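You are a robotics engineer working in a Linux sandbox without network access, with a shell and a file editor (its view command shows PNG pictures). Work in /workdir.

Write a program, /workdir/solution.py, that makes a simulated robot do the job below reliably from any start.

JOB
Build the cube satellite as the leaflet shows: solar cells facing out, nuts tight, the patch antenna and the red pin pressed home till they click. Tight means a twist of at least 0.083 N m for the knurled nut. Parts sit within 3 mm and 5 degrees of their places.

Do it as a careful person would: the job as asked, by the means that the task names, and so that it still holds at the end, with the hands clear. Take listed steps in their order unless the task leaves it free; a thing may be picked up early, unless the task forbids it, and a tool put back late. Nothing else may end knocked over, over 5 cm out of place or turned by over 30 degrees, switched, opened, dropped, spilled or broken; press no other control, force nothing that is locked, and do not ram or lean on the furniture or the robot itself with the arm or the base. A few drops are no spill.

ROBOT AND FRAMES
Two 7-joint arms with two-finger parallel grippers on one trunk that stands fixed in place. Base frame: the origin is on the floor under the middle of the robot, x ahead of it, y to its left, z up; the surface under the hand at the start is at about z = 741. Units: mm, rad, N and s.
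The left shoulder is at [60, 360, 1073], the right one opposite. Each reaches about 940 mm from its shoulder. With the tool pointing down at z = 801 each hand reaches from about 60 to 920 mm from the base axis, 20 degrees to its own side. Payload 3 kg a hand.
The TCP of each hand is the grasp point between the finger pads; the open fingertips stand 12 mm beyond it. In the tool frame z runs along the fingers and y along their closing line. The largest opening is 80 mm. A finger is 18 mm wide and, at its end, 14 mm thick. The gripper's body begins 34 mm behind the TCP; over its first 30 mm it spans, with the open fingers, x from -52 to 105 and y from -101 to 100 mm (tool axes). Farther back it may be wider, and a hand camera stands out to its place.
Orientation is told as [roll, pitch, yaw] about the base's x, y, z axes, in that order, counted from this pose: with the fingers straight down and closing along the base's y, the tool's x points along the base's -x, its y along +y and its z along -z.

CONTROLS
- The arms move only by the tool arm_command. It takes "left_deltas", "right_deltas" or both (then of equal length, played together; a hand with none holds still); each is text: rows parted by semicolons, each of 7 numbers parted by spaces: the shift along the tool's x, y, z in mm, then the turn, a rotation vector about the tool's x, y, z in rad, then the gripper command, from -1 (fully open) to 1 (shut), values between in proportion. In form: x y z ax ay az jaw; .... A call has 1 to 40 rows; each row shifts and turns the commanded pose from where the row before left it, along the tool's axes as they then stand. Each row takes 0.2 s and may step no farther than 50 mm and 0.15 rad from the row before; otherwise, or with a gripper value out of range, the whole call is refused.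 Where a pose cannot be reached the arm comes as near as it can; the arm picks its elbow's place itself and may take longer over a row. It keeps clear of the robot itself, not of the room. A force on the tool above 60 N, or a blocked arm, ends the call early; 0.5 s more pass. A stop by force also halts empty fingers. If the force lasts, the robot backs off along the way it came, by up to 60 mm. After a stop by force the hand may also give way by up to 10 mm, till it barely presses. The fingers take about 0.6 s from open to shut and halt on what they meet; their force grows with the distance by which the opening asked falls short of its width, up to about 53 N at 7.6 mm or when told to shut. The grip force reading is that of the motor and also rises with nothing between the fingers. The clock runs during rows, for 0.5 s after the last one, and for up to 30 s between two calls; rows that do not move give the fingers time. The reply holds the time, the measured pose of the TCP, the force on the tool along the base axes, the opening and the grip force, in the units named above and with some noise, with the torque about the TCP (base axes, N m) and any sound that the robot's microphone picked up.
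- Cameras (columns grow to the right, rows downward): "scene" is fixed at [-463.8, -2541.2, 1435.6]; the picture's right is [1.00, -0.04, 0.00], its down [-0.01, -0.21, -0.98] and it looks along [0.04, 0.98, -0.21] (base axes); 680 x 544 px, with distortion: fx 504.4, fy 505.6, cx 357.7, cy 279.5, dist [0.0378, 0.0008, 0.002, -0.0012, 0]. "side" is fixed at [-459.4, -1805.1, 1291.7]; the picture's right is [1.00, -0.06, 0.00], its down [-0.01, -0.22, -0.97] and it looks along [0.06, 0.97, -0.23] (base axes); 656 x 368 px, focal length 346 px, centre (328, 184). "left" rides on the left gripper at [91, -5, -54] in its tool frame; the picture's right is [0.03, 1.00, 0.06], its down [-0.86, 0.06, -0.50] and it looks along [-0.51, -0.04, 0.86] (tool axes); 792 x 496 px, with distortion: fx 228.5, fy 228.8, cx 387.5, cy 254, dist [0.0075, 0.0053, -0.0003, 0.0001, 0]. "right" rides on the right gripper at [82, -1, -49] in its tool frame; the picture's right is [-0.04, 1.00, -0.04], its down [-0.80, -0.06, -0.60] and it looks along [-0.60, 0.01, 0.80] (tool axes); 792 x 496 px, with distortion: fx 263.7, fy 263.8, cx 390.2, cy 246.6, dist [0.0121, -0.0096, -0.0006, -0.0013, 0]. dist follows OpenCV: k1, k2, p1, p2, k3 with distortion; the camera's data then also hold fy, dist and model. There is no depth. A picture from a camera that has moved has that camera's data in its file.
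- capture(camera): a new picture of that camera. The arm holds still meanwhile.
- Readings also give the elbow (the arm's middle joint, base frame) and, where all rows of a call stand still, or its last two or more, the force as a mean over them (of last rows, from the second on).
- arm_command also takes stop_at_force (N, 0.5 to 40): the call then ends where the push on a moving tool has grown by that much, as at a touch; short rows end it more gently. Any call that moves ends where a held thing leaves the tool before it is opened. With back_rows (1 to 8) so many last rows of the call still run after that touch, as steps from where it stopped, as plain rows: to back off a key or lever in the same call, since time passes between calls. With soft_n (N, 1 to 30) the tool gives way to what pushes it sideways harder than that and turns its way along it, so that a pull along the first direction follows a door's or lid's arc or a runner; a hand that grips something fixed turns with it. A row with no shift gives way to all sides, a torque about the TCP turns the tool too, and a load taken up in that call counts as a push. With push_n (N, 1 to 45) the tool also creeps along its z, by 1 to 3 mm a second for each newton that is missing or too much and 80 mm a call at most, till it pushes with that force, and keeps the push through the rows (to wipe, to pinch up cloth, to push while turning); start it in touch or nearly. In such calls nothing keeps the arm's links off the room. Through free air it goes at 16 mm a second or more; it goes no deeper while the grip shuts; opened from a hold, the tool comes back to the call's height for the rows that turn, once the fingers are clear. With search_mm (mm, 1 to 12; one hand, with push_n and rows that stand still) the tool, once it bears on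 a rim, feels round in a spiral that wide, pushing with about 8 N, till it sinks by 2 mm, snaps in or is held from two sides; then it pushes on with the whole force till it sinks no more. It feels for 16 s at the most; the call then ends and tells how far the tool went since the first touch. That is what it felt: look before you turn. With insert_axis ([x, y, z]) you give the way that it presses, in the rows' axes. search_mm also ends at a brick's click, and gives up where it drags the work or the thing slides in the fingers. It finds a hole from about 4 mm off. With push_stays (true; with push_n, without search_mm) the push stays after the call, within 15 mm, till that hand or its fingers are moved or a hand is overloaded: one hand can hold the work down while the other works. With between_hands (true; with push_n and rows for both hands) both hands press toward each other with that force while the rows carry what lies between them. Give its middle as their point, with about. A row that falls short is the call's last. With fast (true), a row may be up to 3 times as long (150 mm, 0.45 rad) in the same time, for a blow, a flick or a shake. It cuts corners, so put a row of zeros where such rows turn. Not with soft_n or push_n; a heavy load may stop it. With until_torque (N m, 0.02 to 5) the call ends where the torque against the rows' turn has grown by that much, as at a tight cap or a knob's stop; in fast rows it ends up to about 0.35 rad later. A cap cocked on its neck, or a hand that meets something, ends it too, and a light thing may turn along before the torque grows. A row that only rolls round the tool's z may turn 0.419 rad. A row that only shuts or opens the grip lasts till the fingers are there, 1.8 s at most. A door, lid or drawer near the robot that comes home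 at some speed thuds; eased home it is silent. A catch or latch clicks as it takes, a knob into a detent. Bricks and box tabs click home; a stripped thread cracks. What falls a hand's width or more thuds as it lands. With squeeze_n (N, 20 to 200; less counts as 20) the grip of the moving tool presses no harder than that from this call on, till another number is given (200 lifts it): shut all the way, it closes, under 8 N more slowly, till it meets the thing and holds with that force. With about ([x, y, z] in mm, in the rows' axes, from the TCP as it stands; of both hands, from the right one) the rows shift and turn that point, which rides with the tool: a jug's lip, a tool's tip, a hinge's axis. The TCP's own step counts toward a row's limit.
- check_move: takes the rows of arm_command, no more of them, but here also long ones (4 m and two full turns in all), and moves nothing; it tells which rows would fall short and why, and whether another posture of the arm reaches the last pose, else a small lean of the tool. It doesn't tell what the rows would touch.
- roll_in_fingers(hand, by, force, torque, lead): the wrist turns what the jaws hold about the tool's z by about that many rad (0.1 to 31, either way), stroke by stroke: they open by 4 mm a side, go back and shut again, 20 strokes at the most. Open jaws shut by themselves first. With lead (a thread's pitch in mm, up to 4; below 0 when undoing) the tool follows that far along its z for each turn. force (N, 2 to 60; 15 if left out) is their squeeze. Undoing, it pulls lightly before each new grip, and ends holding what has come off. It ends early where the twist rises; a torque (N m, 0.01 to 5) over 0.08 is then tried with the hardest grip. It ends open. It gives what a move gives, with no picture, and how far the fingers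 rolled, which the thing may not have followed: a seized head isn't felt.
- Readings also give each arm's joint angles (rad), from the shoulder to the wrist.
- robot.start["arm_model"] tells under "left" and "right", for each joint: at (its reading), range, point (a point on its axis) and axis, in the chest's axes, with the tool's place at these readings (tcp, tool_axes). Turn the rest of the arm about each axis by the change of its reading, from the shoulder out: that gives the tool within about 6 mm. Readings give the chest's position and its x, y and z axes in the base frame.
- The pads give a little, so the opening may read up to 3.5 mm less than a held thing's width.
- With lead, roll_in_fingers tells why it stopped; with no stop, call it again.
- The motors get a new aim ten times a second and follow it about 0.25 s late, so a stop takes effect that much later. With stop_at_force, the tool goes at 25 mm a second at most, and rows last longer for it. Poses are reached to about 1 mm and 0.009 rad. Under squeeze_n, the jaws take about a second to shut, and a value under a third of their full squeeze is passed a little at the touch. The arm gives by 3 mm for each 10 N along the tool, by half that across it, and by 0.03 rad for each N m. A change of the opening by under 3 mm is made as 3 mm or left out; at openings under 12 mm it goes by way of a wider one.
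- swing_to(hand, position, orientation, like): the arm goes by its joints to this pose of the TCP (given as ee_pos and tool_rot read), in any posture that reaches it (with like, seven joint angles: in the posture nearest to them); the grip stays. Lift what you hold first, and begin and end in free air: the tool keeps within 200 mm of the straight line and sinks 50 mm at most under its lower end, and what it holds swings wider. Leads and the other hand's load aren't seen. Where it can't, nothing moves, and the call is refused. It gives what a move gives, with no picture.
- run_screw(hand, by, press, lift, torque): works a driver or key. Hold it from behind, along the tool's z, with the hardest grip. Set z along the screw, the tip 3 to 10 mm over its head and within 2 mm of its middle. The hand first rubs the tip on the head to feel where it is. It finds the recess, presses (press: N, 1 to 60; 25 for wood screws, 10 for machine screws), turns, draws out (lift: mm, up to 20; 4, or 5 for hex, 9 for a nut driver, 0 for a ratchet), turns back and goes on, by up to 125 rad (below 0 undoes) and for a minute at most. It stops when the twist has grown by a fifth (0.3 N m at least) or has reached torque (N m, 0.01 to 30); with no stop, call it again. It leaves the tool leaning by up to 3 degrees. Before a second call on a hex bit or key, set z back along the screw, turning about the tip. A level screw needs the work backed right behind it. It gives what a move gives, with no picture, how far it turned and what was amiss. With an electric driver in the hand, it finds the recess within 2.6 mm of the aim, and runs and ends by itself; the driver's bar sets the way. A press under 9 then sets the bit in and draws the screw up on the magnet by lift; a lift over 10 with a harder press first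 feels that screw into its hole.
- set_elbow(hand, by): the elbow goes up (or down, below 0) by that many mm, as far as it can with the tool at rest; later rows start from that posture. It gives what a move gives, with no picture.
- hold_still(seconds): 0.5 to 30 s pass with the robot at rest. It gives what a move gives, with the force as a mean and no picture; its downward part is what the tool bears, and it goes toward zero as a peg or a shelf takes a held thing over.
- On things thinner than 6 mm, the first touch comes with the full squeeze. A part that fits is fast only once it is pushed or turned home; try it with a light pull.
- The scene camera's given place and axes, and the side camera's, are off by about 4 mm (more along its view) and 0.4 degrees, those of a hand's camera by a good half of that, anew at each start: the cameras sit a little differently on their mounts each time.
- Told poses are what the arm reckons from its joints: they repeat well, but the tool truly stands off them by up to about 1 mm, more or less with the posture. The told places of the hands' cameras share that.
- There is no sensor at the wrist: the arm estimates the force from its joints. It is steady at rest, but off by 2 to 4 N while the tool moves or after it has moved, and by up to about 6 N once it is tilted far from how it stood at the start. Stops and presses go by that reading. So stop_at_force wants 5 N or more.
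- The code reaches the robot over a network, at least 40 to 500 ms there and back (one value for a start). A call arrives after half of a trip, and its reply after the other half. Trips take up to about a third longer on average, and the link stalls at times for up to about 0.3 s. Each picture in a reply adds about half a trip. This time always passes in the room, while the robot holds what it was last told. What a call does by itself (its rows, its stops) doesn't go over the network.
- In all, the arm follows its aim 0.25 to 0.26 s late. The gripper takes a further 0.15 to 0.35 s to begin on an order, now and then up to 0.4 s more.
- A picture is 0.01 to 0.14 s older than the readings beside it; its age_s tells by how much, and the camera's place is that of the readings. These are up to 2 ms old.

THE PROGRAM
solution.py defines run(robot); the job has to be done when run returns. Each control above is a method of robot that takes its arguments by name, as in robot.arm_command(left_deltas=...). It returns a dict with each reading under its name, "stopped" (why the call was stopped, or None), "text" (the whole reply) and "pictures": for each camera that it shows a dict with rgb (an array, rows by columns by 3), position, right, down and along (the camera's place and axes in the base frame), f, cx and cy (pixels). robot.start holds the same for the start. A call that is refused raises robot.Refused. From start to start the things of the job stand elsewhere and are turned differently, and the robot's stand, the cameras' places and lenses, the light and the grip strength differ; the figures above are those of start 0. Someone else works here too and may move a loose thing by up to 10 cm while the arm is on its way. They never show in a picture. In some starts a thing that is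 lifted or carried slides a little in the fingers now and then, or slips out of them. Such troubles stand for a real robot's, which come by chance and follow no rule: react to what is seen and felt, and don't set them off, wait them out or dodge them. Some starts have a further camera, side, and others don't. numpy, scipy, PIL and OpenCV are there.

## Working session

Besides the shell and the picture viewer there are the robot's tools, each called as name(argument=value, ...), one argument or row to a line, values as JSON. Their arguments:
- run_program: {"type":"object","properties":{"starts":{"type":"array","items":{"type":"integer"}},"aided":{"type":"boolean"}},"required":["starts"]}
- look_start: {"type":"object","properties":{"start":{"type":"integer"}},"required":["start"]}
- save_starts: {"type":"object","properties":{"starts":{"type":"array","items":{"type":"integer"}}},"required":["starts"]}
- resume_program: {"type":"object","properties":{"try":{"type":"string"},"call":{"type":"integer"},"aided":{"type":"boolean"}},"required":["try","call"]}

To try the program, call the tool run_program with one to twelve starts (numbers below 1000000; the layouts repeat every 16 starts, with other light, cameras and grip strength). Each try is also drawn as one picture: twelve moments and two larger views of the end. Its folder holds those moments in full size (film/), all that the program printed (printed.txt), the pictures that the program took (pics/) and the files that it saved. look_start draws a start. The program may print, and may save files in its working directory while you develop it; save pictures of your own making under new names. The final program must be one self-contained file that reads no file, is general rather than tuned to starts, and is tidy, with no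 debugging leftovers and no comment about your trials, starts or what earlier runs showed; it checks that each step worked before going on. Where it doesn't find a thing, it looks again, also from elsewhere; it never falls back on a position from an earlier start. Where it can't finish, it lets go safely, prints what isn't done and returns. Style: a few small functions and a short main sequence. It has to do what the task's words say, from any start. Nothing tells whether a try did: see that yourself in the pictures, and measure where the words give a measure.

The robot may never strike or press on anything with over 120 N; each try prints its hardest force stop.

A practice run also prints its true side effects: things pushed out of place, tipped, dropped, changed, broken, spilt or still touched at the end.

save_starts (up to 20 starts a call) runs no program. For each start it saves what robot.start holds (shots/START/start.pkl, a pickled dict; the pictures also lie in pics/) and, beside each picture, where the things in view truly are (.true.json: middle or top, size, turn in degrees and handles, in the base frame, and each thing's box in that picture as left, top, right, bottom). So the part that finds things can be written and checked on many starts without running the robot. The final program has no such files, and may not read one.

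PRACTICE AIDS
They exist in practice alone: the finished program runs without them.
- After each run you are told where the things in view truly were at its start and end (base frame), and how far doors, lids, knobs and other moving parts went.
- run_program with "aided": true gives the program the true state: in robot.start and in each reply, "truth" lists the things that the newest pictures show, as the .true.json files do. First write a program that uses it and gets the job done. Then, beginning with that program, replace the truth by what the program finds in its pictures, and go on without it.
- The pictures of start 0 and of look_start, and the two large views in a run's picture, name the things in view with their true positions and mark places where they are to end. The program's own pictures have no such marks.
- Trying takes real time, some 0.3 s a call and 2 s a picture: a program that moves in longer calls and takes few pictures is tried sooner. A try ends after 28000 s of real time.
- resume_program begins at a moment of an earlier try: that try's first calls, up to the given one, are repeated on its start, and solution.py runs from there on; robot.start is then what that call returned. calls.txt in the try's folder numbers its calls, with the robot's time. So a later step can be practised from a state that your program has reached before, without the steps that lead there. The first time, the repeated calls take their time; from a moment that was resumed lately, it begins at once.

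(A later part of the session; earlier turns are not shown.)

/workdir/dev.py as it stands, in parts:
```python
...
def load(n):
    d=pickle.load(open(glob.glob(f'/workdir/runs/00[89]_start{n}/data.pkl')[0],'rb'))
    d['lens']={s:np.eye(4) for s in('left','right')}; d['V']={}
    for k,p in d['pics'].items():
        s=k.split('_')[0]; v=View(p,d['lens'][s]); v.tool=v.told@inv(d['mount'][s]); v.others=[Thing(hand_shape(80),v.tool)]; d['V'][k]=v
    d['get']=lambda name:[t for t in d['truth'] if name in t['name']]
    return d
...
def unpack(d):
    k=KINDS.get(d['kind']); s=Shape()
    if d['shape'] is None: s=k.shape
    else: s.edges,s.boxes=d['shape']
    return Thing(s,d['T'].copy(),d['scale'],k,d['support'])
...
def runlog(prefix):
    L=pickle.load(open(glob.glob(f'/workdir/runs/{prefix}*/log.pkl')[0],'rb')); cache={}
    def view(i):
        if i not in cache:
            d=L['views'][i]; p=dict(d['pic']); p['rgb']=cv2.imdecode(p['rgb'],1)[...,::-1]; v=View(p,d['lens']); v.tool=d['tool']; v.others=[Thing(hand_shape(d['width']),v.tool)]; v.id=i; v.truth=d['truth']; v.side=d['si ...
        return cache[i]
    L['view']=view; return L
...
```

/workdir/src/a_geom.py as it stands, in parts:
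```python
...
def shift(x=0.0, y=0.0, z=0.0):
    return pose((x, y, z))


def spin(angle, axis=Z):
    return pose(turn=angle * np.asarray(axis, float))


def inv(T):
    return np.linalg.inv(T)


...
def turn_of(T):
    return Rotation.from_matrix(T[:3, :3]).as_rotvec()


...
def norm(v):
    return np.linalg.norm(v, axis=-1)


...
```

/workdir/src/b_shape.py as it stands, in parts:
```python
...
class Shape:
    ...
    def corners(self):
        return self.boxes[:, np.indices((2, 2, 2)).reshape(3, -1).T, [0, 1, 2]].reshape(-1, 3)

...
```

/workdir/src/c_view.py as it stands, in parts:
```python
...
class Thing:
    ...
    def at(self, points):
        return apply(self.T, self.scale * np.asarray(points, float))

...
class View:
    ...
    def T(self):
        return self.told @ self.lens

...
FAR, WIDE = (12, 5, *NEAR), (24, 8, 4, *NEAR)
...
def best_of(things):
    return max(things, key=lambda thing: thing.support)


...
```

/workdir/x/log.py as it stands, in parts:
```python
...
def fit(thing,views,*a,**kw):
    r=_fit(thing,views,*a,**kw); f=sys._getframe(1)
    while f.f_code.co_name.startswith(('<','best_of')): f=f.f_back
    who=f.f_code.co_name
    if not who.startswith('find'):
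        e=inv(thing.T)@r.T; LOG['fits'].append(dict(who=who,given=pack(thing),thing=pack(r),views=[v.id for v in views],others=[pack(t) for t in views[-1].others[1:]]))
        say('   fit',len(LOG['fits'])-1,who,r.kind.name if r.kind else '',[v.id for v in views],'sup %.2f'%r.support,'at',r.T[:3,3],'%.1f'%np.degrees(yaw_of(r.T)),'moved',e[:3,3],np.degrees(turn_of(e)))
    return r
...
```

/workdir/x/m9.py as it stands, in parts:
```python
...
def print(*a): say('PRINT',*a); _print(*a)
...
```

```bash
cd /workdir && cat src/i_job.py; cat x/m9.py; cat mk.py ed.py
```

```text
# ---------------------------------------------------------------- the job

class Builder:
    def __init__(self, robot):
        self.robot, self.bench, self.grip, self.rack_home = robot, Bench(), None, None
        self.arms = [Arm(robot, side) for side in ("left", "right")]

    def park(self, arm):
        home = shift(420, 480 * arm.sign, 1080) @ DOWN
        if norm((arm.aim - home)[:3, 3]) > 5:
            arm.move(arm.within_reach(shift(z=max(1000 - arm.aim[2, 3], 0)) @ arm.aim), home)

    def travel(self, arm, goal):
        """Up, over everything on the table and down to the goal, with the other arm out of the way."""
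        self.park(self.arms[arm is self.arms[0]])
        points = np.vstack([hand_skin(80)] + ([arm.load.at(arm.load.shape.corners)] if arm.load else []))
        hang = max(-(points @ T[2, :3]).min() for T in (arm.aim, goal))
        height = self.bench.table + 160 + hang
        tops = [arm.within_reach(shift(z=height - T[2, 3]) @ T) for T in (arm.aim, goal) if T[2, 3] < height]
        arm.move(*tops, goal)
        if norm((arm.T - goal)[:3, 3]) > 8:
            arm.settle(goal)

    def overview(self, arm, aside=0.0):
        views = []
        for y, distance in (350, 340), (70, 360):
            self.travel(arm, arm.within_reach(arm.facing(np.array([725, y * arm.sign + aside, 741]), distance, lean=0.33)))
            views.append(arm.look())
        return views

    def circle(self, arm):
        """Views of the frame from several sides."""
        views, middle = [], self.bench.frame.at(60 * Z)
        ahead = np.arctan2(*(middle - arm.shoulder)[1::-1])
        for yaw, lean, distance in (0, 0.45, 240), (-1.2, 0, 230), (0, 0, 230), (1.2, 0, 230), (0, -0.35, 290):
            T = arm.facing(middle, distance, ahead + yaw, lean)
            self.travel(arm, arm.within_reach(shift(z=max(self.bench.table + 180 - T[2, 3], 0)) @ T))
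            views.append(arm.look())
        return views

    def survey(self):
        """Finds the frame, corrects the cameras' places on it, and finds all the rest."""
        bench, views, rounds = self.bench, [], []
        for arm in self.arms:
            views += [arm.view_of(self.robot.start), *self.overview(arm)]
        if not bench.find_frame(views[:3]) and not bench.find_frame(views[3:]):
            raise Trouble("the frame is not to be seen")
        for arm in self.arms[::-1]:
            around = self.circle(arm)
            rounds.append((around, fit(bench.frame, around, (5, 5, 8, 1e-4, 1e-4, 0.05, 0.02), FAR + 3 * NEAR,
                                       lens_spread=(2.5, 0.005))))
        bench.table, scale = np.mean([(frame.T[2, 3], frame.scale) for _, frame in rounds], 0)
        for around, frame in rounds:
            frame.T[2, 3], frame.scale = bench.table, scale
            bench.frame = fit(frame, around, (2, 2, 1e-3, 1e-4, 1e-4, 0.02, 1e-5), 2 * NEAR, lens_spread=(2.5, 0.005))
        bench.find_loose(views)
        bench.map_trays()

    def look_around(self, aside):
        """Finds everything anew that is not in a hand."""
        bench = self.bench
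        views = [view for arm in self.arms for view in self.overview(arm, aside)]
        bench.find_frame_again(views)
        bench.find_loose(views, [self.grip.part for arm in self.arms if arm.load])
        for rack in bench.all_of(RACK):
            rack.shape = rack_shape(SLOTS[bench.built_in(PANEL):])

    def persist(self, action, *arguments):
        """Tries the action a few times, with a look around from somewhere else after each trouble."""
        for aside in 40, -60, 100:
            try:
                return action(*arguments)
            except Trouble as trouble:
                print("Looking again, as", trouble)
            self.look_around(aside)
        return action(*arguments)

    def follow(self, thing, view):
        """Updates the thing's pose from a new view."""
        others, spread = self.bench.things(thing), STANDING if thing.kind is FRAME else FLAT
        best = best_of(fit(thing, [view], spread, rounds, others) for rounds in (NEAR, FAR))
        if thing.kind is FRAME and best.support < 0.55:
            turned = [replace(thing, T=thing.T @ spin(turn)) for turn in np.radians(range(-20, 21, 5))]
            best = best_of([best, *(fit(one, [view], FLAT, WIDE, others) for one in turned)])
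        if best.support < SEEN:
            raise Trouble(f"the {thing.kind.name} is not where it was expected")
        thing.T = best.T

    def take(self, grip):
        arm, part = grip.arm, grip.part
        arm.opening = min(grip.width + 30, 80)
        self.travel(arm, shift(z=45) @ part.T @ grip.tool)
        if part.kind is not PANEL:
            self.follow(part, arm.look())
        arm.opening = grip.opening
        arm.settle(shift(z=25) @ part.T @ grip.tool)
        if arm.touch(-25 * Z, 10) > 1.5:
            raise Trouble(f"the fingers met something at the {part.kind.name}")
        held = inv(arm.T) @ part.T
        held[1, 3] -= (held @ grip.tool)[1, 3]
        if not min(width for *_, width in part.kind.grips) * part.scale - 4 < arm.grip(0, squeeze_n=200) < grip.width + 2:
            self.let_go(grip)
            raise Trouble(f"the {part.kind.name} is not in the fingers")
        self.grip, arm.load = grip, replace(part, T=held)

    def let_go(self, grip):
        arm = grip.arm
        arm.grip(grip.opening)
        arm.load = None
        arm.move(shift(z=50) @ arm.aim)
        arm.grip(80)

    def relocate(self, grip):
        """Slides the rack, or carries anything else low over the table, to the grip's goal."""
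        if not grip:
            raise Trouble("the rack cannot be slid as planned")
        arm, part = grip.arm, grip.part
        self.take(grip)
        if part.kind is RACK and self.rack_home is None:
            self.rack_home = part.T
        lift = 0 if part.kind is RACK else 12 + part.shape.radius / 3 - clearance(self.bench, grip)
        arm.move(*(shift(z=lift) @ T @ inv(arm.load.T) for T in between(part.T, grip.goal, 13)), stride=20)
        if lift:
            arm.touch(-lift * Z, 12)
        part.T = grip.goal
        self.let_go(grip)
        self.follow(part, arm.look())

    def arrange(self):
        """Brings the frame and the panels within reach."""
        for grip in rearranging(self.bench, self.arms, *best_arrangement(self.bench, self.arms)):
            self.relocate(grip)

    def put_rack_back(self):
        if self.rack_home is not None and effort(self.bench.rack, self.rack_home[None]) > 10:
            self.relocate(drag_to(self.bench, self.arms, self.rack_home))

    def next_panel(self):
        """Looks at the foremost panel in the rack from its front, and notes how it stands in its slot."""
        bench, rack = self.bench, self.bench.rack
        middle = rack.at(SLOTS[bench.built_in(PANEL)][:3, 3] + 80 * Z)
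        arm = min(self.arms, key=lambda one: norm(one.shoulder - middle))
        self.travel(arm, arm.within_reach(arm.facing(middle, 150, yaw_of(rack.T) + ACROSS)))
        view = arm.look()
        self.follow(rack, view)
        bench.single_out_panel()
        panel = bench.loose.pop()
        tries = [fit(replace(panel, T=panel.T @ shift(x) @ spin(lean, X) @ turn), [view],
                     (2, 0.5, 0.3, 0.02, 1e-4, 0.01, 1e-5), NEAR, bench.things(), panel.T[:3, :3])
                 for x, lean, turn in product((-1.5, 1.5), (-0.025, 0, 0.025), QUARTERS[:1])]
        bench.loose.append(best_of(tries))

    def inspect(self, arm):
        """Sees how the load sits in the fingers and where the frame is."""
        view, load = arm.look(), arm.load
        seen = fit(replace(load, T=view.tool @ load.T), [view], (1, 1, 0.3, 0.005, 0.005, 0.02, 1e-5), FAR[1:],
                   axes=view.tool[:3, :3])
        if load.kind is not PANEL:
            load.T = inv(view.tool) @ seen.T
        view.others.append(seen)
        self.follow(self.bench.frame, view)

    def lead_in(self, step, grip, seat):
        """Brings the load onto its rods or into its slot, as far as the hand has room."""
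        arm, bench, entry = grip.arm, self.bench, self.bench.scale * step.entry

        def tool_at(lift):
            return shift(z=lift) @ bench.place_of(seat) @ inv(arm.load.T)

        self.travel(arm, tool_at(entry + 20))
        for x, y in (0, 0), (0, 0), (1, 0), (-1, 0), (0, 1), (0, -1):
            self.inspect(arm)
            arm.settle(tool_at(entry + 4) @ shift(x, y))
            lowest = max(3 - bench.room_under(arm.skin(tool_at(0), grip.opening), bench.things(grip.part)), -1)
            if lowest + arm.touch((lowest - entry - 4) * Z, 12) < entry - 4:
                return
            arm.move(tool_at(entry + 20))
        raise Trouble(f"the {step.kind.name} does not go in")

    def upright(self, arm, point, yaws=2 * ROUND):
        """The tool with its fingertips at a point of the frame, in the yaw that leaves the last joint most play."""
        poses = [shift(z=12) @ self.bench.place_of(pose(point, yaw * Z)) @ DOWN for yaw in yaws]
        return min(poses, key=lambda T: abs(arm.wrist(T)[1]))

    def run_down(self, arm, seat, strokes):
        """Spins the nut down its rod with a light grip, which slips once it bears on the deck."""
        self.follow(self.bench.frame, arm.look())
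        start = self.upright(arm, seat[:3, 3] + 13 * Z) @ spin(-2.4)
        arm.opening = 21
        arm.settle(shift(z=12) @ start)
        arm.settle(start)
        for _ in range(strokes):
            arm.send([0, *12 * [spin(0.4)], 21, *12 * [spin(-0.4)]], squeeze_n=20)
            arm.track(arm.aim)

    def tighten(self, arm, seat):
        """Short strokes with the hardest grip, pressing down so that the frame stays; returns the twist felt in each."""
        self.follow(self.bench.frame, arm.look())
        outward, twists = np.arctan2(*seat[1::-1, 3]), []
        start = self.upright(arm, seat[:3, 3] + 9.2 * Z, [outward, outward + np.pi]) @ spin(-0.4)
        arm.settle(shift(z=5) @ start)
        while len(twists) < 5 and max(twists, default=0) < 0.12 and (len(twists) < 3 or max(twists) > 0.06):
            arm.settle(start)
            arm.send([0, shift(z=6), REST], squeeze_n=200)
            twists.append(np.mean([arm.twist for _ in range(10) if arm.send([spin(0.08)])]))
            arm.send([shift(z=-6), REST, 21])
            arm.track(start @ spin(0.8))
        arm.move(shift(z=20) @ arm.aim)
        return twists

    def screw_on(self, arm, seat):
        for strokes in 7, 1, 2, 4:
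            self.run_down(arm, seat, strokes)
            twists = self.tighten(arm, seat)
            if twists[-1] >= 0.12 or np.mean(twists[-3:]) > 0.083:
                return
        raise Trouble("the nut does not get tight")

    def press_home(self, arm, step, seat):
        """Presses on the part with shut fingers till it clicks."""
        top = apply(seat, step.kind.shape.corners)[:, 2].max()
        T = self.upright(arm, [*seat[:2, 3], top], [ACROSS, -ACROSS])
        arm.opening = 0
        self.travel(arm, shift(z=30) @ T)
        arm.settle(shift(z=25) @ T)
        arm.touch(-30 * Z, 8)
        for force in 15, 30, 45:
            if not arm.clicked:
                arm.send(8 * [REST], push_n=force)
        arm.settle(shift(z=50) @ T)
        arm.grip(80)
        if not arm.clicked:
            raise Trouble(f"the {step.kind.name} did not click")

    def fetch(self, step):
        """Takes a part for the step; returns the seat that it is to have."""
        bench = self.bench
        if step.kind is PANEL:
            self.next_panel()
        if not grip_for(bench, self.arms, step):
            self.relocate(regrip(bench, self.arms, step))
        grip = grip_for(bench, self.arms, step)
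        if not grip:
            raise Trouble(f"there is no way to take the {step.kind.name}")
        self.take(grip)
        return bench.seat_at(grip.goal)

    def mount(self, step):
        bench = self.bench
        seat = self.persist(self.fetch, step)
        grip, arm = self.grip, self.grip.arm
        arm.clicked = False
        self.persist(self.lead_in, step, grip, seat)
        self.let_go(grip)
        seen = fit(replace(grip.part, T=bench.place_of(seat)), [arm.look()], (1, 1, 3, 0.01, 0.01, 0.02, 1e-5), others=[bench.frame])
        bench.build_in(grip.part, seat)
        if step.kind is NUT:
            self.screw_on(arm, seat)
        if step.kind in (PIN, PATCH) and not arm.clicked:
            self.press_home(arm, step, seat)
def nuts(*a):
    t=[t for t in TRUTH[0] if 'nut' in t['name'] and t['centre'][2]>790]; f=[t for t in TRUTH[0] if 'frame' in t['name']]
    if f: say('   nut',*a,[((x['yaw']-f[0]['yaw'])%360,x['foot_top_z']) for x in t],'frame',[(x['centre'],x['yaw']) for x in f])
_tighten=Builder.tighten
def tighten(b,arm,seat):
    nuts('before run-down'); arm.look(); nuts('before'); r=_tighten(b,arm,seat); arm.look(); nuts('after',np.array(r).round(3).tolist()); return r
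Builder.tighten=tighten
_print=print
def print(*a): say('PRINT',*a); _print(*a)
def main(b):
    b.survey(); B=b.bench; say('table',B.table,'size',B.scale*130,[a.lens[:3,3] for a in b.arms],[(t.kind.name[:4],int(100*t.support)) for t in B.loose]); keep(b,'survey')
    b.persist(b.arrange); keep(b,'arranged')
    for i,step in enumerate(STACK+WALLS+TOP):
        if step.kind is DECK: b.persist(b.put_rack_back); keep(b,'rack')
        b.mount(step); truth(step.kind.name,'frame'); keep(b,'step%d'%i)
    for a in b.arms: b.park(a)
    print('done')
import glob,sys,pickle,base64
# usage: mk.py [x/main.py [rundir call]]   (no args: clean final program)
s=''.join(open(f).read() for f in sorted(glob.glob('/workdir/src/*.py')))
if len(sys.argv)>1:
    st=None; call=0
    if len(sys.argv)>3:
        call=int(sys.argv[3]); st=base64.b64encode(pickle.load(open(glob.glob(f'/workdir/runs/{sys.argv[2]}*/states.pkl')[0],'rb'))[call]).decode()
    s+='\n\nSTATE=%r\nSTATE_CALL=%d\n'%(st,call)+open('/workdir/x/log.py').read()+open(sys.argv[1]).read()
open('/workdir/solution.py','w').write(s)
def sub(f,a,b,n=1):
    f=f if '/' in f else [x for x in __import__('glob').glob('/workdir/src/'+f+'*')][0]
    s=open(f).read(); assert s.count(a)>=1,(f,a); assert n!=1 or s.count(a)==1,('multi',f,a); open(f,'w').write(s.replace(a,b))
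def cut(f,a,b,new=''):
    f=f if '/' in f else [x for x in __import__('glob').glob('/workdir/src/'+f+'*')][0]
    s=open(f).read(); i=s.index(a); j=s.index(b,i+1) if b else len(s); open(f,'w').write(s[:i]+new+s[j:])
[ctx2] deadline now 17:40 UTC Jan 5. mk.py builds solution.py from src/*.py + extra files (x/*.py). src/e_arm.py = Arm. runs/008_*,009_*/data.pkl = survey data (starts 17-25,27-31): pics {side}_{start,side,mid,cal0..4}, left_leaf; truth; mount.
run_program output costs ~1.2k tokens per start. ~48 s per start for 15 pictures.
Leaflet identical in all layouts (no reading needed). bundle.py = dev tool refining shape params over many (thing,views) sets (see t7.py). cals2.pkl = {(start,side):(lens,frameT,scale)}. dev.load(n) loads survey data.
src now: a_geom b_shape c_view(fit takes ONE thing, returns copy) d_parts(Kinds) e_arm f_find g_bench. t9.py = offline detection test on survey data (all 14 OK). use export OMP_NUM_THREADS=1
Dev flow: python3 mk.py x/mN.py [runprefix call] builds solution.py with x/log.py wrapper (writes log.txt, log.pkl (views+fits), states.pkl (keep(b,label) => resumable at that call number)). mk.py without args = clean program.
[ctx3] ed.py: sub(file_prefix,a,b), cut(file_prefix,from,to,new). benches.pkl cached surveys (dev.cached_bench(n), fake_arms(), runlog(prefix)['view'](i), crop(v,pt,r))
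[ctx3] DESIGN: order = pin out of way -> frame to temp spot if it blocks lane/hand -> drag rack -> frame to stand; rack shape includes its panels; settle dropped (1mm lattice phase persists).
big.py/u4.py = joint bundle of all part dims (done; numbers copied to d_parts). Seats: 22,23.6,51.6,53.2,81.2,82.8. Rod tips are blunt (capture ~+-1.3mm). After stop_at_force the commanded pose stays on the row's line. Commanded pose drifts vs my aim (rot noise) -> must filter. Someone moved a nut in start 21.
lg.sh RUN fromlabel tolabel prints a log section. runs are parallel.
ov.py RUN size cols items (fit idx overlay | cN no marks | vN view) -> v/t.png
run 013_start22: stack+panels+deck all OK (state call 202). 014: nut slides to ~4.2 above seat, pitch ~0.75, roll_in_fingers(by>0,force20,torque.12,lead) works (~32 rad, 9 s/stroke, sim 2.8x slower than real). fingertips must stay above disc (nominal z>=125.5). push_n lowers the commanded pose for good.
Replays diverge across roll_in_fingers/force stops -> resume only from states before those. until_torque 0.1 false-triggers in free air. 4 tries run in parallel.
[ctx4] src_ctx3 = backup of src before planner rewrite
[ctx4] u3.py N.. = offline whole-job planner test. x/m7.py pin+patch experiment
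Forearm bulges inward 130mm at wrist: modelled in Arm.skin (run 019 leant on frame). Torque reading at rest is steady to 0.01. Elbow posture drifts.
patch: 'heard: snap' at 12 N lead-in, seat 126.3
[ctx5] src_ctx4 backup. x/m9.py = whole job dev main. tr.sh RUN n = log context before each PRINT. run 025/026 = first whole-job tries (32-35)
```

```bash
cd /workdir && cp -r src src_ctx5 && cat x/log.py; cat dev.py; cat tr.sh sec.sh ov.py; ls runs | tail -20; df -h /workdir | tail -1
```

```text
# ---- development wrapper: logs calls, views and fits; saves/restores state for resume
import pickle,base64,zlib,traceback,sys,time as _time
np.set_printoptions(suppress=True,precision=2,linewidth=200)
KINDS={k.name:k for k in(FRAME,PANEL,*LOOSE_KINDS)}
LOG={'views':[],'fits':[]}; _out=[]; NCALL=[0]; TRUTH=[[]]
def say(*a): _out.append(' '.join(str(x) for x in a))
class Spy:
    def __init__(s,r): s.r=r; s.start=r.start; s.Refused=r.Refused
    def __getattr__(s,name):
        def call(**kw):
            r=getattr(s.r,name)(**kw); NCALL[0]+=1; s.last=r
            if r.get('truth'): TRUTH[0]=r['truth']
            if name!='capture':
                side=kw.get('hand') or('left' if 'left_deltas' in kw else 'right'); o={k:v for k,v in kw.items() if 'deltas' not in k and k!='hand'}
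                extra=[l for l in r['text'].split('\n') if l and not l.startswith(('left_','right_','time_s','chest','truth','left joints allow','right joints allow'))]
                say('#%d'%NCALL[0],side[0],name[:4],o or '',np.array(r[side+'_ee_pos']),'F',np.array(r[side+'_wrist_force']),'Tz',r[side+'_ft_torque'][2],'w',r[side+'_gripper_width'],r[side+'_finger_force'],' | '.join(extra)[:400].replace('the force on the tool changed by as much as was asked; the commanded pose now lies on the row\'s line, as far along as the tool got','FORCE'))
            return r
        return call
_view_of=Arm.view_of
def view_of(self,reply):
    v=_view_of(self,reply); v.id=len(LOG['views']); p=dict(reply['pictures'][self.side]); p['rgb']=cv2.imencode('.jpg',np.ascontiguousarray(p['rgb'][...,::-1]),[cv2.IMWRITE_JPEG_QUALITY,96,cv2.IMWRITE_JPEG_SAMPLING_FACTOR,cv2.IMWRITE_JPEG_SAMPLING_FACTOR_444])[1]
    LOG['views'].append(dict(pic=p,side=self.side,tool=v.tool,width=self.width,call=NCALL[0],truth=reply.get('truth'),lens=self.lens)); say('#%d'%NCALL[0],'view',v.id,self.side); return v
Arm.view_of=view_of
_fit=fit
def pack(t): return dict(kind=t.kind.name if t.kind else None,T=t.T.copy(),scale=t.scale,support=t.support,shape=None if t.kind and t.shape is t.kind.shape else(t.shape.edges,t.shape.boxes))
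def unpack(d):
    k=KINDS.get(d['kind']); s=Shape()
    if d['shape'] is None: s=k.shape
    else: s.edges,s.boxes=d['shape']
    return Thing(s,d['T'],d['scale'],k,d['support'])
def fit(thing,views,*a,**kw):
    r=_fit(thing,views,*a,**kw); f=sys._getframe(1)
    while f.f_code.co_name.startswith(('<','best_of')): f=f.f_back
    who=f.f_code.co_name
    if not who.startswith('find'):
        e=inv(thing.T)@r.T; LOG['fits'].append(dict(who=who,given=pack(thing),thing=pack(r),views=[v.id for v in views],others=[pack(t) for t in views[-1].others[1:]]))
        say('   fit',len(LOG['fits'])-1,who,r.kind.name if r.kind else '',[v.id for v in views],'sup %.2f'%r.support,'at',r.T[:3,3],'%.1f'%np.degrees(yaw_of(r.T)),'moved',e[:3,3],np.degrees(turn_of(e)))
    return r
Arm.call_number=NCALL
STATES={}
def keep(b,label):
    B=b.bench; d={k:v for k,v in B.__dict__.items() if k not in('frame','loose','used')}
    if d.get('ground') is not None: d['ground']=d['ground'].astype(np.int16)
    STATES[NCALL[0]]=zlib.compress(pickle.dumps(dict(label=label,frame=pack(B.frame),loose=[pack(t) for t in B.loose],used=[pack(t) for t in B.used],rest=d,own={k:v for k,v in b.__dict__.items() if k not in('robot','bench','arms','grip')},arms=[{k:getattr(a,k) for k in('lens','aim','mount','opening')} for a in b.arms])))
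    say('=== STATE',label,'call',NCALL[0],'t',b.arms[0].reply['time_s'],b.arms[1].reply['time_s'],'real %.0f'%(_time.time()-_T0))
def begin(robot):
    robot=Spy(robot)
    if not STATE: return Builder(robot)
    s=pickle.loads(zlib.decompress(base64.b64decode(STATE))); NCALL[0]=STATE_CALL
    robot.start=dict(robot.start,pictures={k:dict(rgb=np.zeros((8,8,3),np.uint8),position=Z,right=X,down=Y,along=Z,f=1,cx=0,cy=0) for k in('left','right')})
    b=Builder(robot); B=b.bench; B.frame=unpack(s['frame']); B.table=B.frame.T[2,3]; B.__dict__.update(s['rest']); B.loose=[unpack(t) for t in s['loose']]; B.used=[Thing(KINDS[k].shape,np.eye(4),1,KINDS[k]) if isinstance(k,str) else unpack(k) for k in s['used']]; b.__dict__.update(s.get('own',{}))
    for a,d in zip(b.arms,s['arms']): a.__dict__.update(d)
    return b
def truth(*names):
    for t in TRUTH[0]:
        if any(n in t['name'] for n in names): say('   true',t['name'],t['centre'],t['yaw'],t['tilt'],t['foot_top_z'])
_T0=_time.time()
def run(robot):
    try: main(begin(robot))
    except Exception: say(traceback.format_exc()[-900:]); print(_out[-1][-300:])
    open('log.txt','w').write('\n'.join(_out)+'\n'); pickle.dump(LOG,open('log.pkl','wb')); pickle.dump(STATES,open('states.pkl','wb'))
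import glob,pickle,json,sys,os
for _f in sorted(glob.glob('/workdir/src/*.py')): exec(compile(open(_f).read(),_f,'exec'))
np.set_printoptions(suppress=True,precision=3,linewidth=200)
from vis0 import loadp,save,grid
def told_tool(r,side):
    T=shift(*r[side+'_ee_pos']); T[:3,:3]=Rotation.from_euler('xyz',r[side+'_tool_rot']).as_matrix(); return T@DOWN
def mount_of(start,side):
    return inv(told_tool(start,side))@View(start['pictures'][side],np.eye(4)).told
def mkview(f,lens,mount,opening=80):
    v=View(loadp(f),lens); v.others=[Thing(hand_shape(opening),v.told@inv(mount))]; return v
def overlay(v,things,z=3,size=None,marks=True):
    uvs=[v.outline(t,[o for o in things if o is not t]) for t in things]
    al=np.vstack([u[1] for u in uvs])
    if len(al)==0: return np.zeros((size or 100,size or 100,3),np.uint8)
    c=(al.min(0)+al.max(0))/2; h=(al.max(0)-al.min(0)).max()/2+8
    if size: z=size/(2*h)
    n=int(round(2*h*z)); M=np.array([[-z,0,(c[0]+h)*z],[0,-z,(c[1]+h)*z]])
    im=cv2.warpAffine(np.ascontiguousarray(v.rgb),M,(size or n,size or n),flags=cv2.INTER_CUBIC)
    for _,uv,nr in uvs:
        if not len(uv) or not marks: continue
        o,w=v.edges_near(uv,nr,1.5)
        for p,a,b in zip(uv@M[:,:2].T+M[:,2],o,w):
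            cv2.circle(im,(int(p[0]*8),int(p[1]*8)),8,(0,255,0) if abs(a)<.8 and b>.4 else (255,0,0),-1,cv2.LINE_AA,3)
    return im
def ortho(v,T,xs,ys,z,res,gridmm=10):
    u,w=np.meshgrid(np.arange(xs[0],xs[1],1/res),np.arange(ys[1],ys[0],-1/res))
    uv=v.pixels(apply(T,np.stack([u,w,u*0+z],-1))).astype(np.float32)
    im=cv2.remap(np.ascontiguousarray(v.rgb),uv[...,0],uv[...,1],cv2.INTER_CUBIC)
    if gridmm:
        for x in np.arange(np.ceil(xs[0]/gridmm)*gridmm,xs[1],gridmm):
            for y in np.arange(np.ceil(ys[0]/gridmm)*gridmm,ys[1],gridmm):
                cv2.drawMarker(im,(int(round((x-xs[0])*res)),int(round((ys[1]-y)*res))),(255,0,0) if x or y else (255,255,0),0,4)
    return im
def load(n):
    d=pickle.load(open(glob.glob(f'/workdir/runs/00[89]_start{n}/data.pkl')[0],'rb'))
    d['lens']={s:np.eye(4) for s in('left','right')}; d['V']={}
    for k,p in d['pics'].items():
        s=k.split('_')[0]; v=View(p,d['lens'][s]); v.tool=v.told@inv(d['mount'][s]); v.others=[Thing(hand_shape(80),v.tool)]; d['V'][k]=v
    d['get']=lambda name:[t for t in d['truth'] if name in t['name']]
    return d
STARTS=[17,18,19,20,21,22,23,24,25,27,28,29,30,31]
def tpose(t): return shift(*t['centre'][:2],t['foot_top_z'][0])@spin(np.radians(t['yaw']))
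KINDS={k.name:k for k in(FRAME,PANEL,*LOOSE_KINDS)}
def pack(t): return dict(kind=t.kind.name if t.kind else None,T=t.T.copy(),scale=t.scale,support=t.support,shape=None if t.kind and t.shape is t.kind.shape else(t.shape.edges,t.shape.boxes))
def unpack(d):
    k=KINDS.get(d['kind']); s=Shape()
    if d['shape'] is None: s=k.shape
    else: s.edges,s.boxes=d['shape']
    return Thing(s,d['T'].copy(),d['scale'],k,d['support'])
def fake_arms():
    out=[]
    for side,sg in(('left',1),('right',-1)):
        a=Arm.__new__(Arm); a.side,a.sign,a.shoulder=side,sg,np.array([60,360.*sg,1073]); out.append(a)
    return out
def cached_bench(n):
    s=pickle.load(open('/workdir/benches.pkl','rb'))[n]; B=Bench(); B.bare,B.mat=s['bare'],s['mat']; B.frame=unpack(s['frame']); B.table=B.frame.T[2,3]; B.frame.shape=frame_shape(); B.loose=[unpack(t) for t in s['loose']]; B.map_trays(); return B
def runlog(prefix):
    L=pickle.load(open(glob.glob(f'/workdir/runs/{prefix}*/log.pkl')[0],'rb')); cache={}
    def view(i):
        if i not in cache:
            d=L['views'][i]; p=dict(d['pic']); p['rgb']=cv2.imdecode(p['rgb'],1)[...,::-1]; v=View(p,d['lens']); v.tool=d['tool']; v.others=[Thing(hand_shape(d['width']),v.tool)]; v.id=i; v.truth=d['truth']; v.side=d['side']; v.call=d['call']; cache[i]=v
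        return cache[i]
    L['view']=view; return L
def crop(v,point,r,size=380):
    c=v.pixels(np.array([point],float))[0]; h=r*v.focal[0]/norm(v.T[:3,3]-point); z=size/2/h
    return cv2.warpAffine(np.ascontiguousarray(v.rgb),np.array([[-z,0,(c[0]+h)*z],[0,-z,(c[1]+h)*z]]),(size,size),flags=cv2.INTER_CUBIC)
def fk(side,q,n=0):
    m=pickle.load(open(f'/workdir/shots/{n}/start.pkl','rb'))['arm_model'][side]; T=shift(z=1073); out=[]
    for a,a0,p,ax in zip(q,m['at'],m['point'],m['axis']):
        out.append((apply(T,p),T[:3,:3]@ax)); T=T@shift(*p)@spin(a-a0,unit(np.array(ax)))@shift(*-np.array(p))
    return out,apply(T,m['tcp'])
def state(run,label):
    import zlib
    for call,z in pickle.load(open(glob.glob(f'/workdir/runs/{run}*/states.pkl')[0],'rb')).items():
        s=pickle.loads(zlib.decompress(z))
        if s['label']==label:
            B=Bench(); B.frame=unpack(s['frame']); B.__dict__.update(s['rest']); B.loose=[unpack(t) for t in s['loose']]; B.used=[unpack(t) for t in s['used']]; return B
def why(B,A,st,p,n=10):
    goals=[B.place_of(seat) for seat in st.seats if all(norm((seat-q.T)[:3,3])>1 for q in B.used)]
    print(p.kind.name,p.T[:3,3].round(),round(np.degrees(yaw_of(p.T))),shoulder_distances(A,p.T[None]).T.round(),'frame',B.frame.T[:2,3].round(),shoulder_distances(A,np.array(goals[:1])).T.round())
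    for g in grips(A,p,goals)[:n]:
        print('  ',g.arm.side,round(g.width),g.tool[:3,2].round(2),round(g.cost,1),min((round(float(B.room_under(g.skin(p.T),[t] if t else [])),1),t.kind.name[:4] if t else '') for t in B.things()+[None]),round(float(B.room_under(g.skin(g.goal),B.things(p))),1))
#!/bin/bash
# tr.sh run before [maxcount] : context before each trouble
grep -m ${3:-3} -B $2 "^PRINT" runs/$1*/log.txt | grep -v "^#[0-9]* view" | sed -e "s/ arm_//; s/{'stop_at_force': \([0-9]*\)}/sf\1/; s/ Tz [-0-9.]*//; s/stopped in row/row/" | tr -s ' ' | cut -c1-${4:-190}
#!/bin/bash
# sec.sh run from to : log between call numbers
sed -n "/^#$2 /,/^#$3 /p" runs/$1*/log.txt | sed -e "s/ arm_//; s/{'stop_at_force': \([0-9]*\)}/sf\1/; s/ Tz [-0-9.]*//; s/stopped in row/row/" | tr -s ' ' | awk '/fit/{n++; if(n>3) next} !/fit/{n=0} {print}' | cut -c1-${4:-190}
from dev import *
# ov.py RUN size cols items ; item = fit index (overlay) | vN (whole view) | cN (fit, no marks)
L=runlog(sys.argv[1]); n=int(sys.argv[2]); ims=[]
for a in sys.argv[4:]:
    if a[0]=='v': im=L['view'](int(a[1:])).rgb[::-1,::-1]; h,w=im.shape[:2]; ims.append(cv2.resize(im[:,(w-h)//2:(w+h)//2],(n,n))); continue
    f=L['fits'][int(a.lstrip('c'))]; v=L['view'](f['views'][-1]); v.others=v.others[:1]+[unpack(o) for o in f['others']]; ims.append(overlay(v,[unpack(f['thing'])],size=n,marks=a[0]!='c'))
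save('v/t.png',grid(ims,int(sys.argv[3])))
013_start22
014_start22
015_start22
016_start22
017_start22
018_start22
019_start22
020_start22
021_start22
022_start22
023_start22
024_start22
025_start32
025_start33
025_start34
025_start35
026_start32
026_start33
026_start34
026_start35
/dev/vda        252G  2.5G   79G   4% /
```

```bash
cd /workdir && cat w3.py w6.py u3.py; ls x; head -c 1500 runs/026_start33/log.txt
```

```text
from dev import *
# in-hand pose vs truth for all inspect fits
for r in sys.argv[1:]:
  for f_ in sorted(glob.glob('runs/%s*/log.pkl'%r)):
    L=runlog(f_.split('/')[1]); print(f_)
    for i,f in enumerate(L['fits']):
        if f['who']!='inspect': continue
        d=L['views'][f['views'][0]]; g=unpack(f['given']); key={'red pin':'pin'}.get(g.kind.name,g.kind.name)
        tr=[t for t in d['truth'] or [] if key in t['name'] and norm(np.array(t['centre'][:2])-g.T[:2,3])<30 and abs(t['centre'][2]-g.at(g.shape.corners)[:,2].mean())<30]
        c=g.at((g.shape.corners.min(0)+g.shape.corners.max(0))/2)
        if f['thing']['support']<.5 or tr and(norm(tr[0]['centre']-c)>2.2 or tr[0]['tilt']>2):
            print(' ',i,g.kind.name,'call',d['call'],'sup %.2f'%f['thing']['support'],'w',d['width'],*((((tr[0]['centre']-c)@d['tool'][:3,:3]).round(1),'tilt',tr[0]['tilt'],'dyaw',round(np.degrees(wrap(np.radians(tr[0]['yaw'])-yaw_of(g.T),np.pi))),tr[0]['foot_top_z']) if tr else ()))
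from dev import *
ims=[]
for r in('026_start33','026_start34','026_start35'):
    L=runlog(r); best={}
    for i,f in enumerate(L['fits']):
        if f['who']=='next_panel':
            k=f['views'][0]
            if k not in best: rk=L['fits'][i-1]['thing']
            if k not in best or f['thing']['support']>best[k][0]['thing']['support']: best[k]=f,rk
    for k,(f,rk) in best.items():
        t=unpack(f['thing']); v=L['view'](k); e=inv(rk['T'])@t.T
        tr=[x for x in v.truth if 'solar' in x['name'] and norm(np.array(x['centre'][:2])-t.T[:2,3])<15]
        print(r,k,'%.2f'%t.support,(e[:3,3]/t.scale).round(1),np.degrees(turn_of(e)).round(1),t.local(tr[0]['centre']).round(1) if tr else '')
        if len(ims)<4 or (len(ims)<6 and r.endswith('35')): ims.append(overlay(v,[t],size=400))
save('v/t.png',grid(ims,3))
from dev import *
import time
A=fake_arms()
def outl(im,t,c):
    cs=cells(t.at(t.shape.corners)); cv2.polylines(im,[cv2.convexHull(np.int32(cs).T[:,::-1].copy())],True,c)
def d(g): return '--' if g is None else '%s%.0f'%(g.arm.side[0],g.cost)
def play(B):
    t0=time.time(); row=[]; ok=True
    im=np.zeros(B.mat.shape+(3,),np.uint8); im[B.mat]=(0,0,90); im[B.ground>0]=(70,70,70)
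    for t in B.things(): outl(im,t,(255,255,0))
    try:
        plan=best_arrangement(B,A); row+=['%.0fs'%(time.time()-t0),str(shoulder_distances(A,plan[0][None]).T[0].round())]; home=B.rack.T
        for g in rearranging(B,A,*plan):
            g.part.T=g.goal; outl(im,g.part,(255,0,255)); row+=['>'+g.part.kind.name[:3],d(g)]
        outl(im,B.frame,(0,255,0)); outl(im,B.rack,(255,0,0)); row+=['|']
        for st in STACK+WALLS+TOP:
            if st.kind is PANEL: B.single_out_panel()
            if st.kind is DECK and effort(B.rack,home[None])>1:
                g=drag_to(B,A,home); row+=['<rack',d(g)]
                if g: B.rack.T=home
                elif effort(B.rack,home[None])>25: ok=False
            g=grip_for(B,A,st)
            if not g:
                g=regrip(B,A,st); p=g.part; p.T=g.goal; outl(im,p,(0,255,255)); row+=['>',d(g)]; g=grip_for(B,A,st)
            if g.cost>3.5: row+=[st.kind.name[:2]+':'+d(g)]
            B.build_in(g.part,B.seat_at(g.goal))
    except Trouble as e: row+=['TROUBLE',str(e)]; ok=False
    return ok,' '.join(row)+' %.0fs'%(time.time()-t0),im[::-1,::-1][20:-20,110:-110]
if __name__=='__main__':
    ims=[]
    for n in [int(a) for a in sys.argv[1:]] or [0]+STARTS:
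        ok,row,im=play(cached_bench(n)); print(n,row,flush=True); ims.append(im)
    save('v/t.png',grid(ims,4))
collect.py
log.py
m1.py
m2.py
m3.py
m4.py
m5.py
m6.py
m7.py
m8.py
m9.py
#0 view 0 left
#1 r arm_  [ 419.8 -479.9 1079.2] F [0.3 2.1 1.4] Tz 0.01 w 80.1 0.1 
#2 l arm_  [704.2 363.7 994.7] F [-1.5  0.2  1.1] Tz 0.14 w 80.1 0.0 
#3 view 1 left
#4 l arm_  [ 699.1   84.2 1014.2] F [-1.8  0.3 -0.6] Tz 0.05 w 80.1 0.0 
#5 view 2 left
#5 view 3 right
#6 l arm_  [ 419.3  479.9 1079.5] F [0.5 0.  0.4] Tz 0.0 w 80.1 0.1 
#7 r arm_  [ 689.2 -336.1  982.8] F [ 0.4  1.7 -0.1] Tz 0.06 w 80.1 0.1 
#8 view 4 right
#9 r arm_  [ 683.2  -55.7 1001.5] F [-0.4  1.1 -0.4] Tz 0.02 w 80.1 0.1 
#10 view 5 right
#11 r arm_  [625.4  32.  949.2] F [1.6 1.1 1. ] Tz 0.15 w 80.1 0.1 
#12 view 6 right
#13 r arm_  [607.4  64.8 933.2] F [0.5 1.1 0.8] Tz -0.05 w 80.1 0.0 
#14 view 7 right
#15 r arm_  [597.1  12.4 933.8] F [0.2 0.1 2. ] Tz -0.05 w 80.1 0.1 
#16 view 8 right
#17 r arm_  [641.9 -15.4 932.7] F [-1.3  0.5  0.6] Tz 0.02 w 80.1 0.1 
#18 view 9 right
#19 r arm_  [519.7 -36.9 942.8] F [0.7 0.1 1.8] Tz -0.02 w 80.1 0.1 
#20 view 10 right
   fit 0 survey frame [6, 7, 8, 9, 10] sup 0.73 at [641.32  29.2  749.41] -172.3 moved [-1.04  2.21  4.76] [-0.   -0.    0.02]
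#21 r arm_  [ 419.2 -479.9 1079.9] F [0.7 2.2 1.3] Tz -0.14 w 80.1 0.0 
#22 l arm_  [664.6  28.9 959.1] F [-2.4 -1.3 -0.7] Tz 0.0 w 80.1 0.1 
#23 view 11 left
#24 l arm_  [655.1  70.5 945.7] F [-0.7 -1.3 -0.3] Tz 0.09 w 80.1 0.0 
#25 view 12 left
#26 l arm_  [608.4  58.5 945.4] F [-0.1 -0.4  0.2] Tz 0.02 w 80.1 0.0 
#27 view 13 left
#28 l arm_  [602.5  11.4 945.7] F [-1.1  0.8  0.1] Tz 0.03 w 80.1 0.1 
#29 view 14 l
```

```bash
cd /workdir && export OMP_NUM_THREADS=1 && python3 w3.py 02 01 2>&1 | cut -c1-150 | head -70; grep -h "left the tool" runs/*/log.txt | cut -c1-400
```

```text
runs/020_start22/log.pkl
runs/022_start22/log.pkl
runs/023_start22/log.pkl
runs/024_start22/log.pkl
runs/025_start32/log.pkl
runs/025_start33/log.pkl
runs/025_start34/log.pkl
runs/025_start35/log.pkl
runs/026_start32/log.pkl
  18 battery board call 74 sup 0.47 w 4.2 [-0.  -1.   0.8] tilt 1 dyaw 0 [886.0, 916.0]
  48 spacer bar call 142 sup 0.54 w 4.5 [ 0.4 -0.5  2.3] tilt 0 dyaw 0 [884.0, 912.0]
  54 radio board call 156 sup 0.16 w 35.7 [-0.5 -0.1  7.2] tilt 2 dyaw 0 [879.0, 898.0]
  66 radio board call 172 sup 0.18 w 35.7 [-2.2  1.6  6.3] tilt 1 dyaw -1 [879.0, 897.0]
runs/026_start33/log.pkl
  18 battery board call 74 sup 0.22 w 4.8 [-0.7  1.   5.7] tilt 2 dyaw 0 [889.0, 920.0]
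  42 spacer bar call 130 sup 0.19 w 0.0
  54 radio board call 157 sup 0.34 w 36.6 [-0.   0.   2.6] tilt 1 dyaw 0 [892.0, 910.0]
  68 solar panel call 183 sup 0.55 w 1.0 [2.1 0.  1.2] tilt 0 dyaw 0 [888.0, 981.0]
runs/026_start34/log.pkl
  14 battery board call 62 sup 0.25 w 4.3 [2.4 1.  7.4] tilt 5 dyaw 1 [866.0, 903.0]
  20 spacer bar call 76 sup 0.30 w 4.6 [ 0.8 -0.5  2.7] tilt 0 dyaw 0 [875.0, 902.0]
  32 computer board call 103 sup 0.49 w 34.0 [ 0.1  0.5 -2.1] tilt 0 dyaw 0 [878.0, 906.0]
runs/026_start35/log.pkl
  114 solar panel call 263 sup 0.44 w 0.0
runs/010_start0/log.pkl
  6 battery board call 53 sup 0.36 w 4.8 [-0.2 -1.6  0.1] tilt 1 dyaw 0 [884.0, 914.0]
  24 computer board call 173 sup 0.35 w 34.2 [-1.2  0.7 -0.5] tilt 0 dyaw 0 [885.0, 914.0]
runs/011_start21/log.pkl
  12 spacer bar call 144 sup 0.43 w 67.9 [ 0.7 -2.3 -0.6] tilt 0 dyaw -1 [895.0, 923.0]
runs/011_start22/log.pkl
  6 battery board call 131 sup 0.45 w 35.5 [-0.3  1.6 -0.5] tilt 0 dyaw 0 [888.0, 915.0]
  36 spacer bar call 204 sup 0.55 w 4.4 [-0.7 -1.5 -1.8] tilt 1 dyaw 0 [890.0, 916.0]
  42 radio board call 219 sup 0.45 w 34.0 [-0.8  0.1  0.3] tilt 0 dyaw 0 [889.0, 904.0]
runs/012_start22/log.pkl
runs/013_start22/log.pkl
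  66 solar panel call 152 sup 0.68 w 0.4 [ 0.3 -0.3  3.9] tilt 0 dyaw 1 [877.0, 964.0]
  78 solar panel call 167 sup 0.68 w 0.4 [-0.3  0.7  6.3] tilt 0 dyaw 0 [876.0, 963.0]
runs/014_start22/log.pkl
  8 knurled nut call 230 sup 0.48 w 13.0 [-0.4  0.8 -0.6] tilt 0 dyaw -73 [889.0, 904.0]
runs/015_start22/log.pkl
runs/016_start22/log.pkl
runs/017_start22/log.pkl
runs/018_start22/log.pkl
runs/019_start22/log.pkl
#128 r arm_  [ 756.5 -227.9  932.2] F [0.  0.1 1.3] Tz 0.06 w 0.0 26.9 stopped in row 7 (right hand): the held thing left the tool; the commanded pose is now the measured one
```

```bash
cd /workdir && export OMP_NUM_THREADS=1 && cat > w7.py <<'E'
from dev import *
import time
def in_hand(load,views,tool):
    axes=tool[:3,:3]; thing=replace(load,T=tool@load.T)
    firm=fit(thing,views,(1,1,0.3,0.005,0.005,0.02,1e-5),FAR[1:],axes=axes)
    if firm.support>0.7: return firm,firm
    slid=[replace(load,T=shift(z=-sunk)@tool@spin(tilt,Y)@load.T) for sunk,tilt in product((0,3,6,9),(-0.07,0,0.07))]
    loose=best_of(fit(one,views,(1,0.7,3,0.005,0.04,0.01,1e-5),FAR[1:],axes=axes) for one in slid)
    return firm,loose
for f_ in sorted(glob.glob('runs/026*/log.pkl')):
    L=runlog(f_.split('/')[1]); print(f_)
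    for i,f in enumerate(L['fits']):
        if f['who']!='inspect': continue
        v=L['view'](f['views'][0]); g=unpack(f['given']); key=g.kind.name
        mid=(g.shape.corners.min(0)+g.shape.corners.max(0))/2
        tr=[t for t in v.truth or [] if key in t['name'] and norm(np.array(t['centre'])-g.at(mid))<30]
        t0=time.time(); a,b=in_hand(replace(g,T=inv(v.tool)@g.T),[v],v.tool)
        def d(t): return '%.2f %s %4.1f'%(t.support,((t.at(mid)-g.at(mid))@v.tool[:3,:3]).round(1),np.degrees(turn_of(t.T@inv(g.T))@v.tool[:3,1]))
        if a is not b or (tr and norm(tr[0]['centre']-g.at(mid))>2): print(' ',i,key[:4],'w%.0f'%L['views'][v.id]['width'],d(a),'|',d(b),'|',*((((tr[0]['centre']-g.at(mid))@v.tool[:3,:3]).round(1),tr[0]['tilt']) if tr else ()))
E
python3 w7.py | tr -s ' '
```

```text
runs/026_start32/log.pkl
 18 batt w4 0.47 [-0.5 -0.2 0. ] 0.0 | 0.63 [-1.4 -0.4 1.2] 0.2 | [-0. -1. 0.8] 1
 42 spac w5 0.68 [ 0. -0.3 0. ] 0.0 | 0.68 [ 0. -0.2 0. ] 0.0 | [ 0.2 -0.5 0.9] 0
 48 spac w4 0.53 [ 1.9 -0.2 0.2] -0.2 | 0.72 [-0. -0.2 1.9] -0.3 | [ 0.4 -0.5 2.3] 0
 54 radi w36 0.16 [ 1.6 -1.2 0.2] -0.0 | 0.73 [-0.7 -0.1 6.6] 1.1 | [-0.5 -0.1 7.2] 2
 66 radi w36 0.19 [ 1.7 -0.4 0.1] -0.1 | 0.51 [-0. 0.1 4.4] 3.0 | [-2.2 1.6 6.3] 1
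runs/026_start33/log.pkl
 18 batt w5 0.21 [2.3 0.1 0.1] -0.1 | 0.52 [-0.4 0.7 5.8] -0.5 | [-0.7 1. 5.7] 2
 24 spac w5 0.65 [-0.2 -0.2 -0.1] -0.1 | 0.68 [ 0.2 -0.2 -0.4] -0.1 | [-0.3 0.8 0.3] 0
 30 spac w5 0.64 [-0. -0.3 -0. ] -0.1 | 0.67 [ 0. -0.3 -0.1] -0.1 | [0. 0.6 0.9] 0
 42 spac w0 0.18 [-0.1 0.3 -0. ] 0.0 | 0.28 [ 0.3 0.2 11. ] -0.7 |
 48 spac w5 0.66 [-0.1 -0.4 -0.1] -0.2 | 0.66 [ 0.1 -0.4 -0.3] -0.3 | [ 0.3 0.1 -0.2] 1
 54 radi w37 0.34 [1.5 0.6 0.2] -0.1 | 0.71 [0.3 0.2 2.2] 0.9 | [-0. 0. 2.6] 1
 68 sola w1 0.54 [-0. 0.2 -0. ] 0.0 | 0.61 [2.9 0.3 5.8] 4.4 | [2.1 0. 1.2] 0
runs/026_start34/log.pkl
 14 batt w4 0.25 [0.5 1.2 0. ] -0.0 | 0.30 [3.3 1.4 5.9] 3.9 | [2.4 1. 7.4] 5
 20 spac w5 0.31 [1.8 0.4 0.2] -0.1 | 0.66 [0.1 0.3 4. ] -0.0 | [ 0.8 -0.5 2.7] 0
 26 spac w5 0.58 [0.8 0.2 0.1] -0.1 | 0.63 [-0. 0.3 0.9] 0.0 | [ 1.1 -0.7 -0.7] 0
 32 comp w34 0.50 [ 0.2 0.2 -0.2] 0.1 | 0.67 [ 0.7 0.6 -0.9] 0.3 | [ 0.1 0.5 -2.1] 0
 38 spac w5 0.64 [0.3 0.2 0.1] 0.0 | 0.66 [-0.1 0.3 0.3] -0.1 | [ 0.2 0.1 -0.5] 0
 44 spac w5 0.61 [0.1 0.2 0.1] 0.1 | 0.65 [-0. 0.2 0.3] 0.3 | [ 0.4 0. -0.4] 0
runs/026_start35/log.pkl
 28 spac w5 0.63 [-0.2 0.2 -0.1] -0.0 | 0.67 [-0. 0.3 -0.2] -0.0 | [ 0. 0.1 -1.1] 0
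 34 spac w5 0.70 [-0.4 0.1 -0.1] -0.1 | 0.75 [-0. 0.1 -0.4] -0.1 | [-0.2 -0.3 -0.6] 0
 46 spac w5 0.69 [-0.1 0.1 -0. ] -0.1 | 0.67 [-0. 0.2 -0.1] -0.1 | [ 0. 0.2 -1.2] 0
 70 sola w1 0.57 [ 0.1 -0.3 0. ] 0.0 | 0.66 [-2.9 -0.8 3.5] -4.0 | [-0.9 -0.1 -0.3] 0
 82 sola w1 0.59 [ 0. -0.4 -0. ] 0.0 | 0.70 [ 3.1 0.2 -1.3] 3.9 | [ 0.2 -0.1 -1. ] 0
 114 sola w0 0.43 [ 0. 1.1 -0. ] 0.0 | 0.52 [3.2 1.2 5.9] 4.0 |
```

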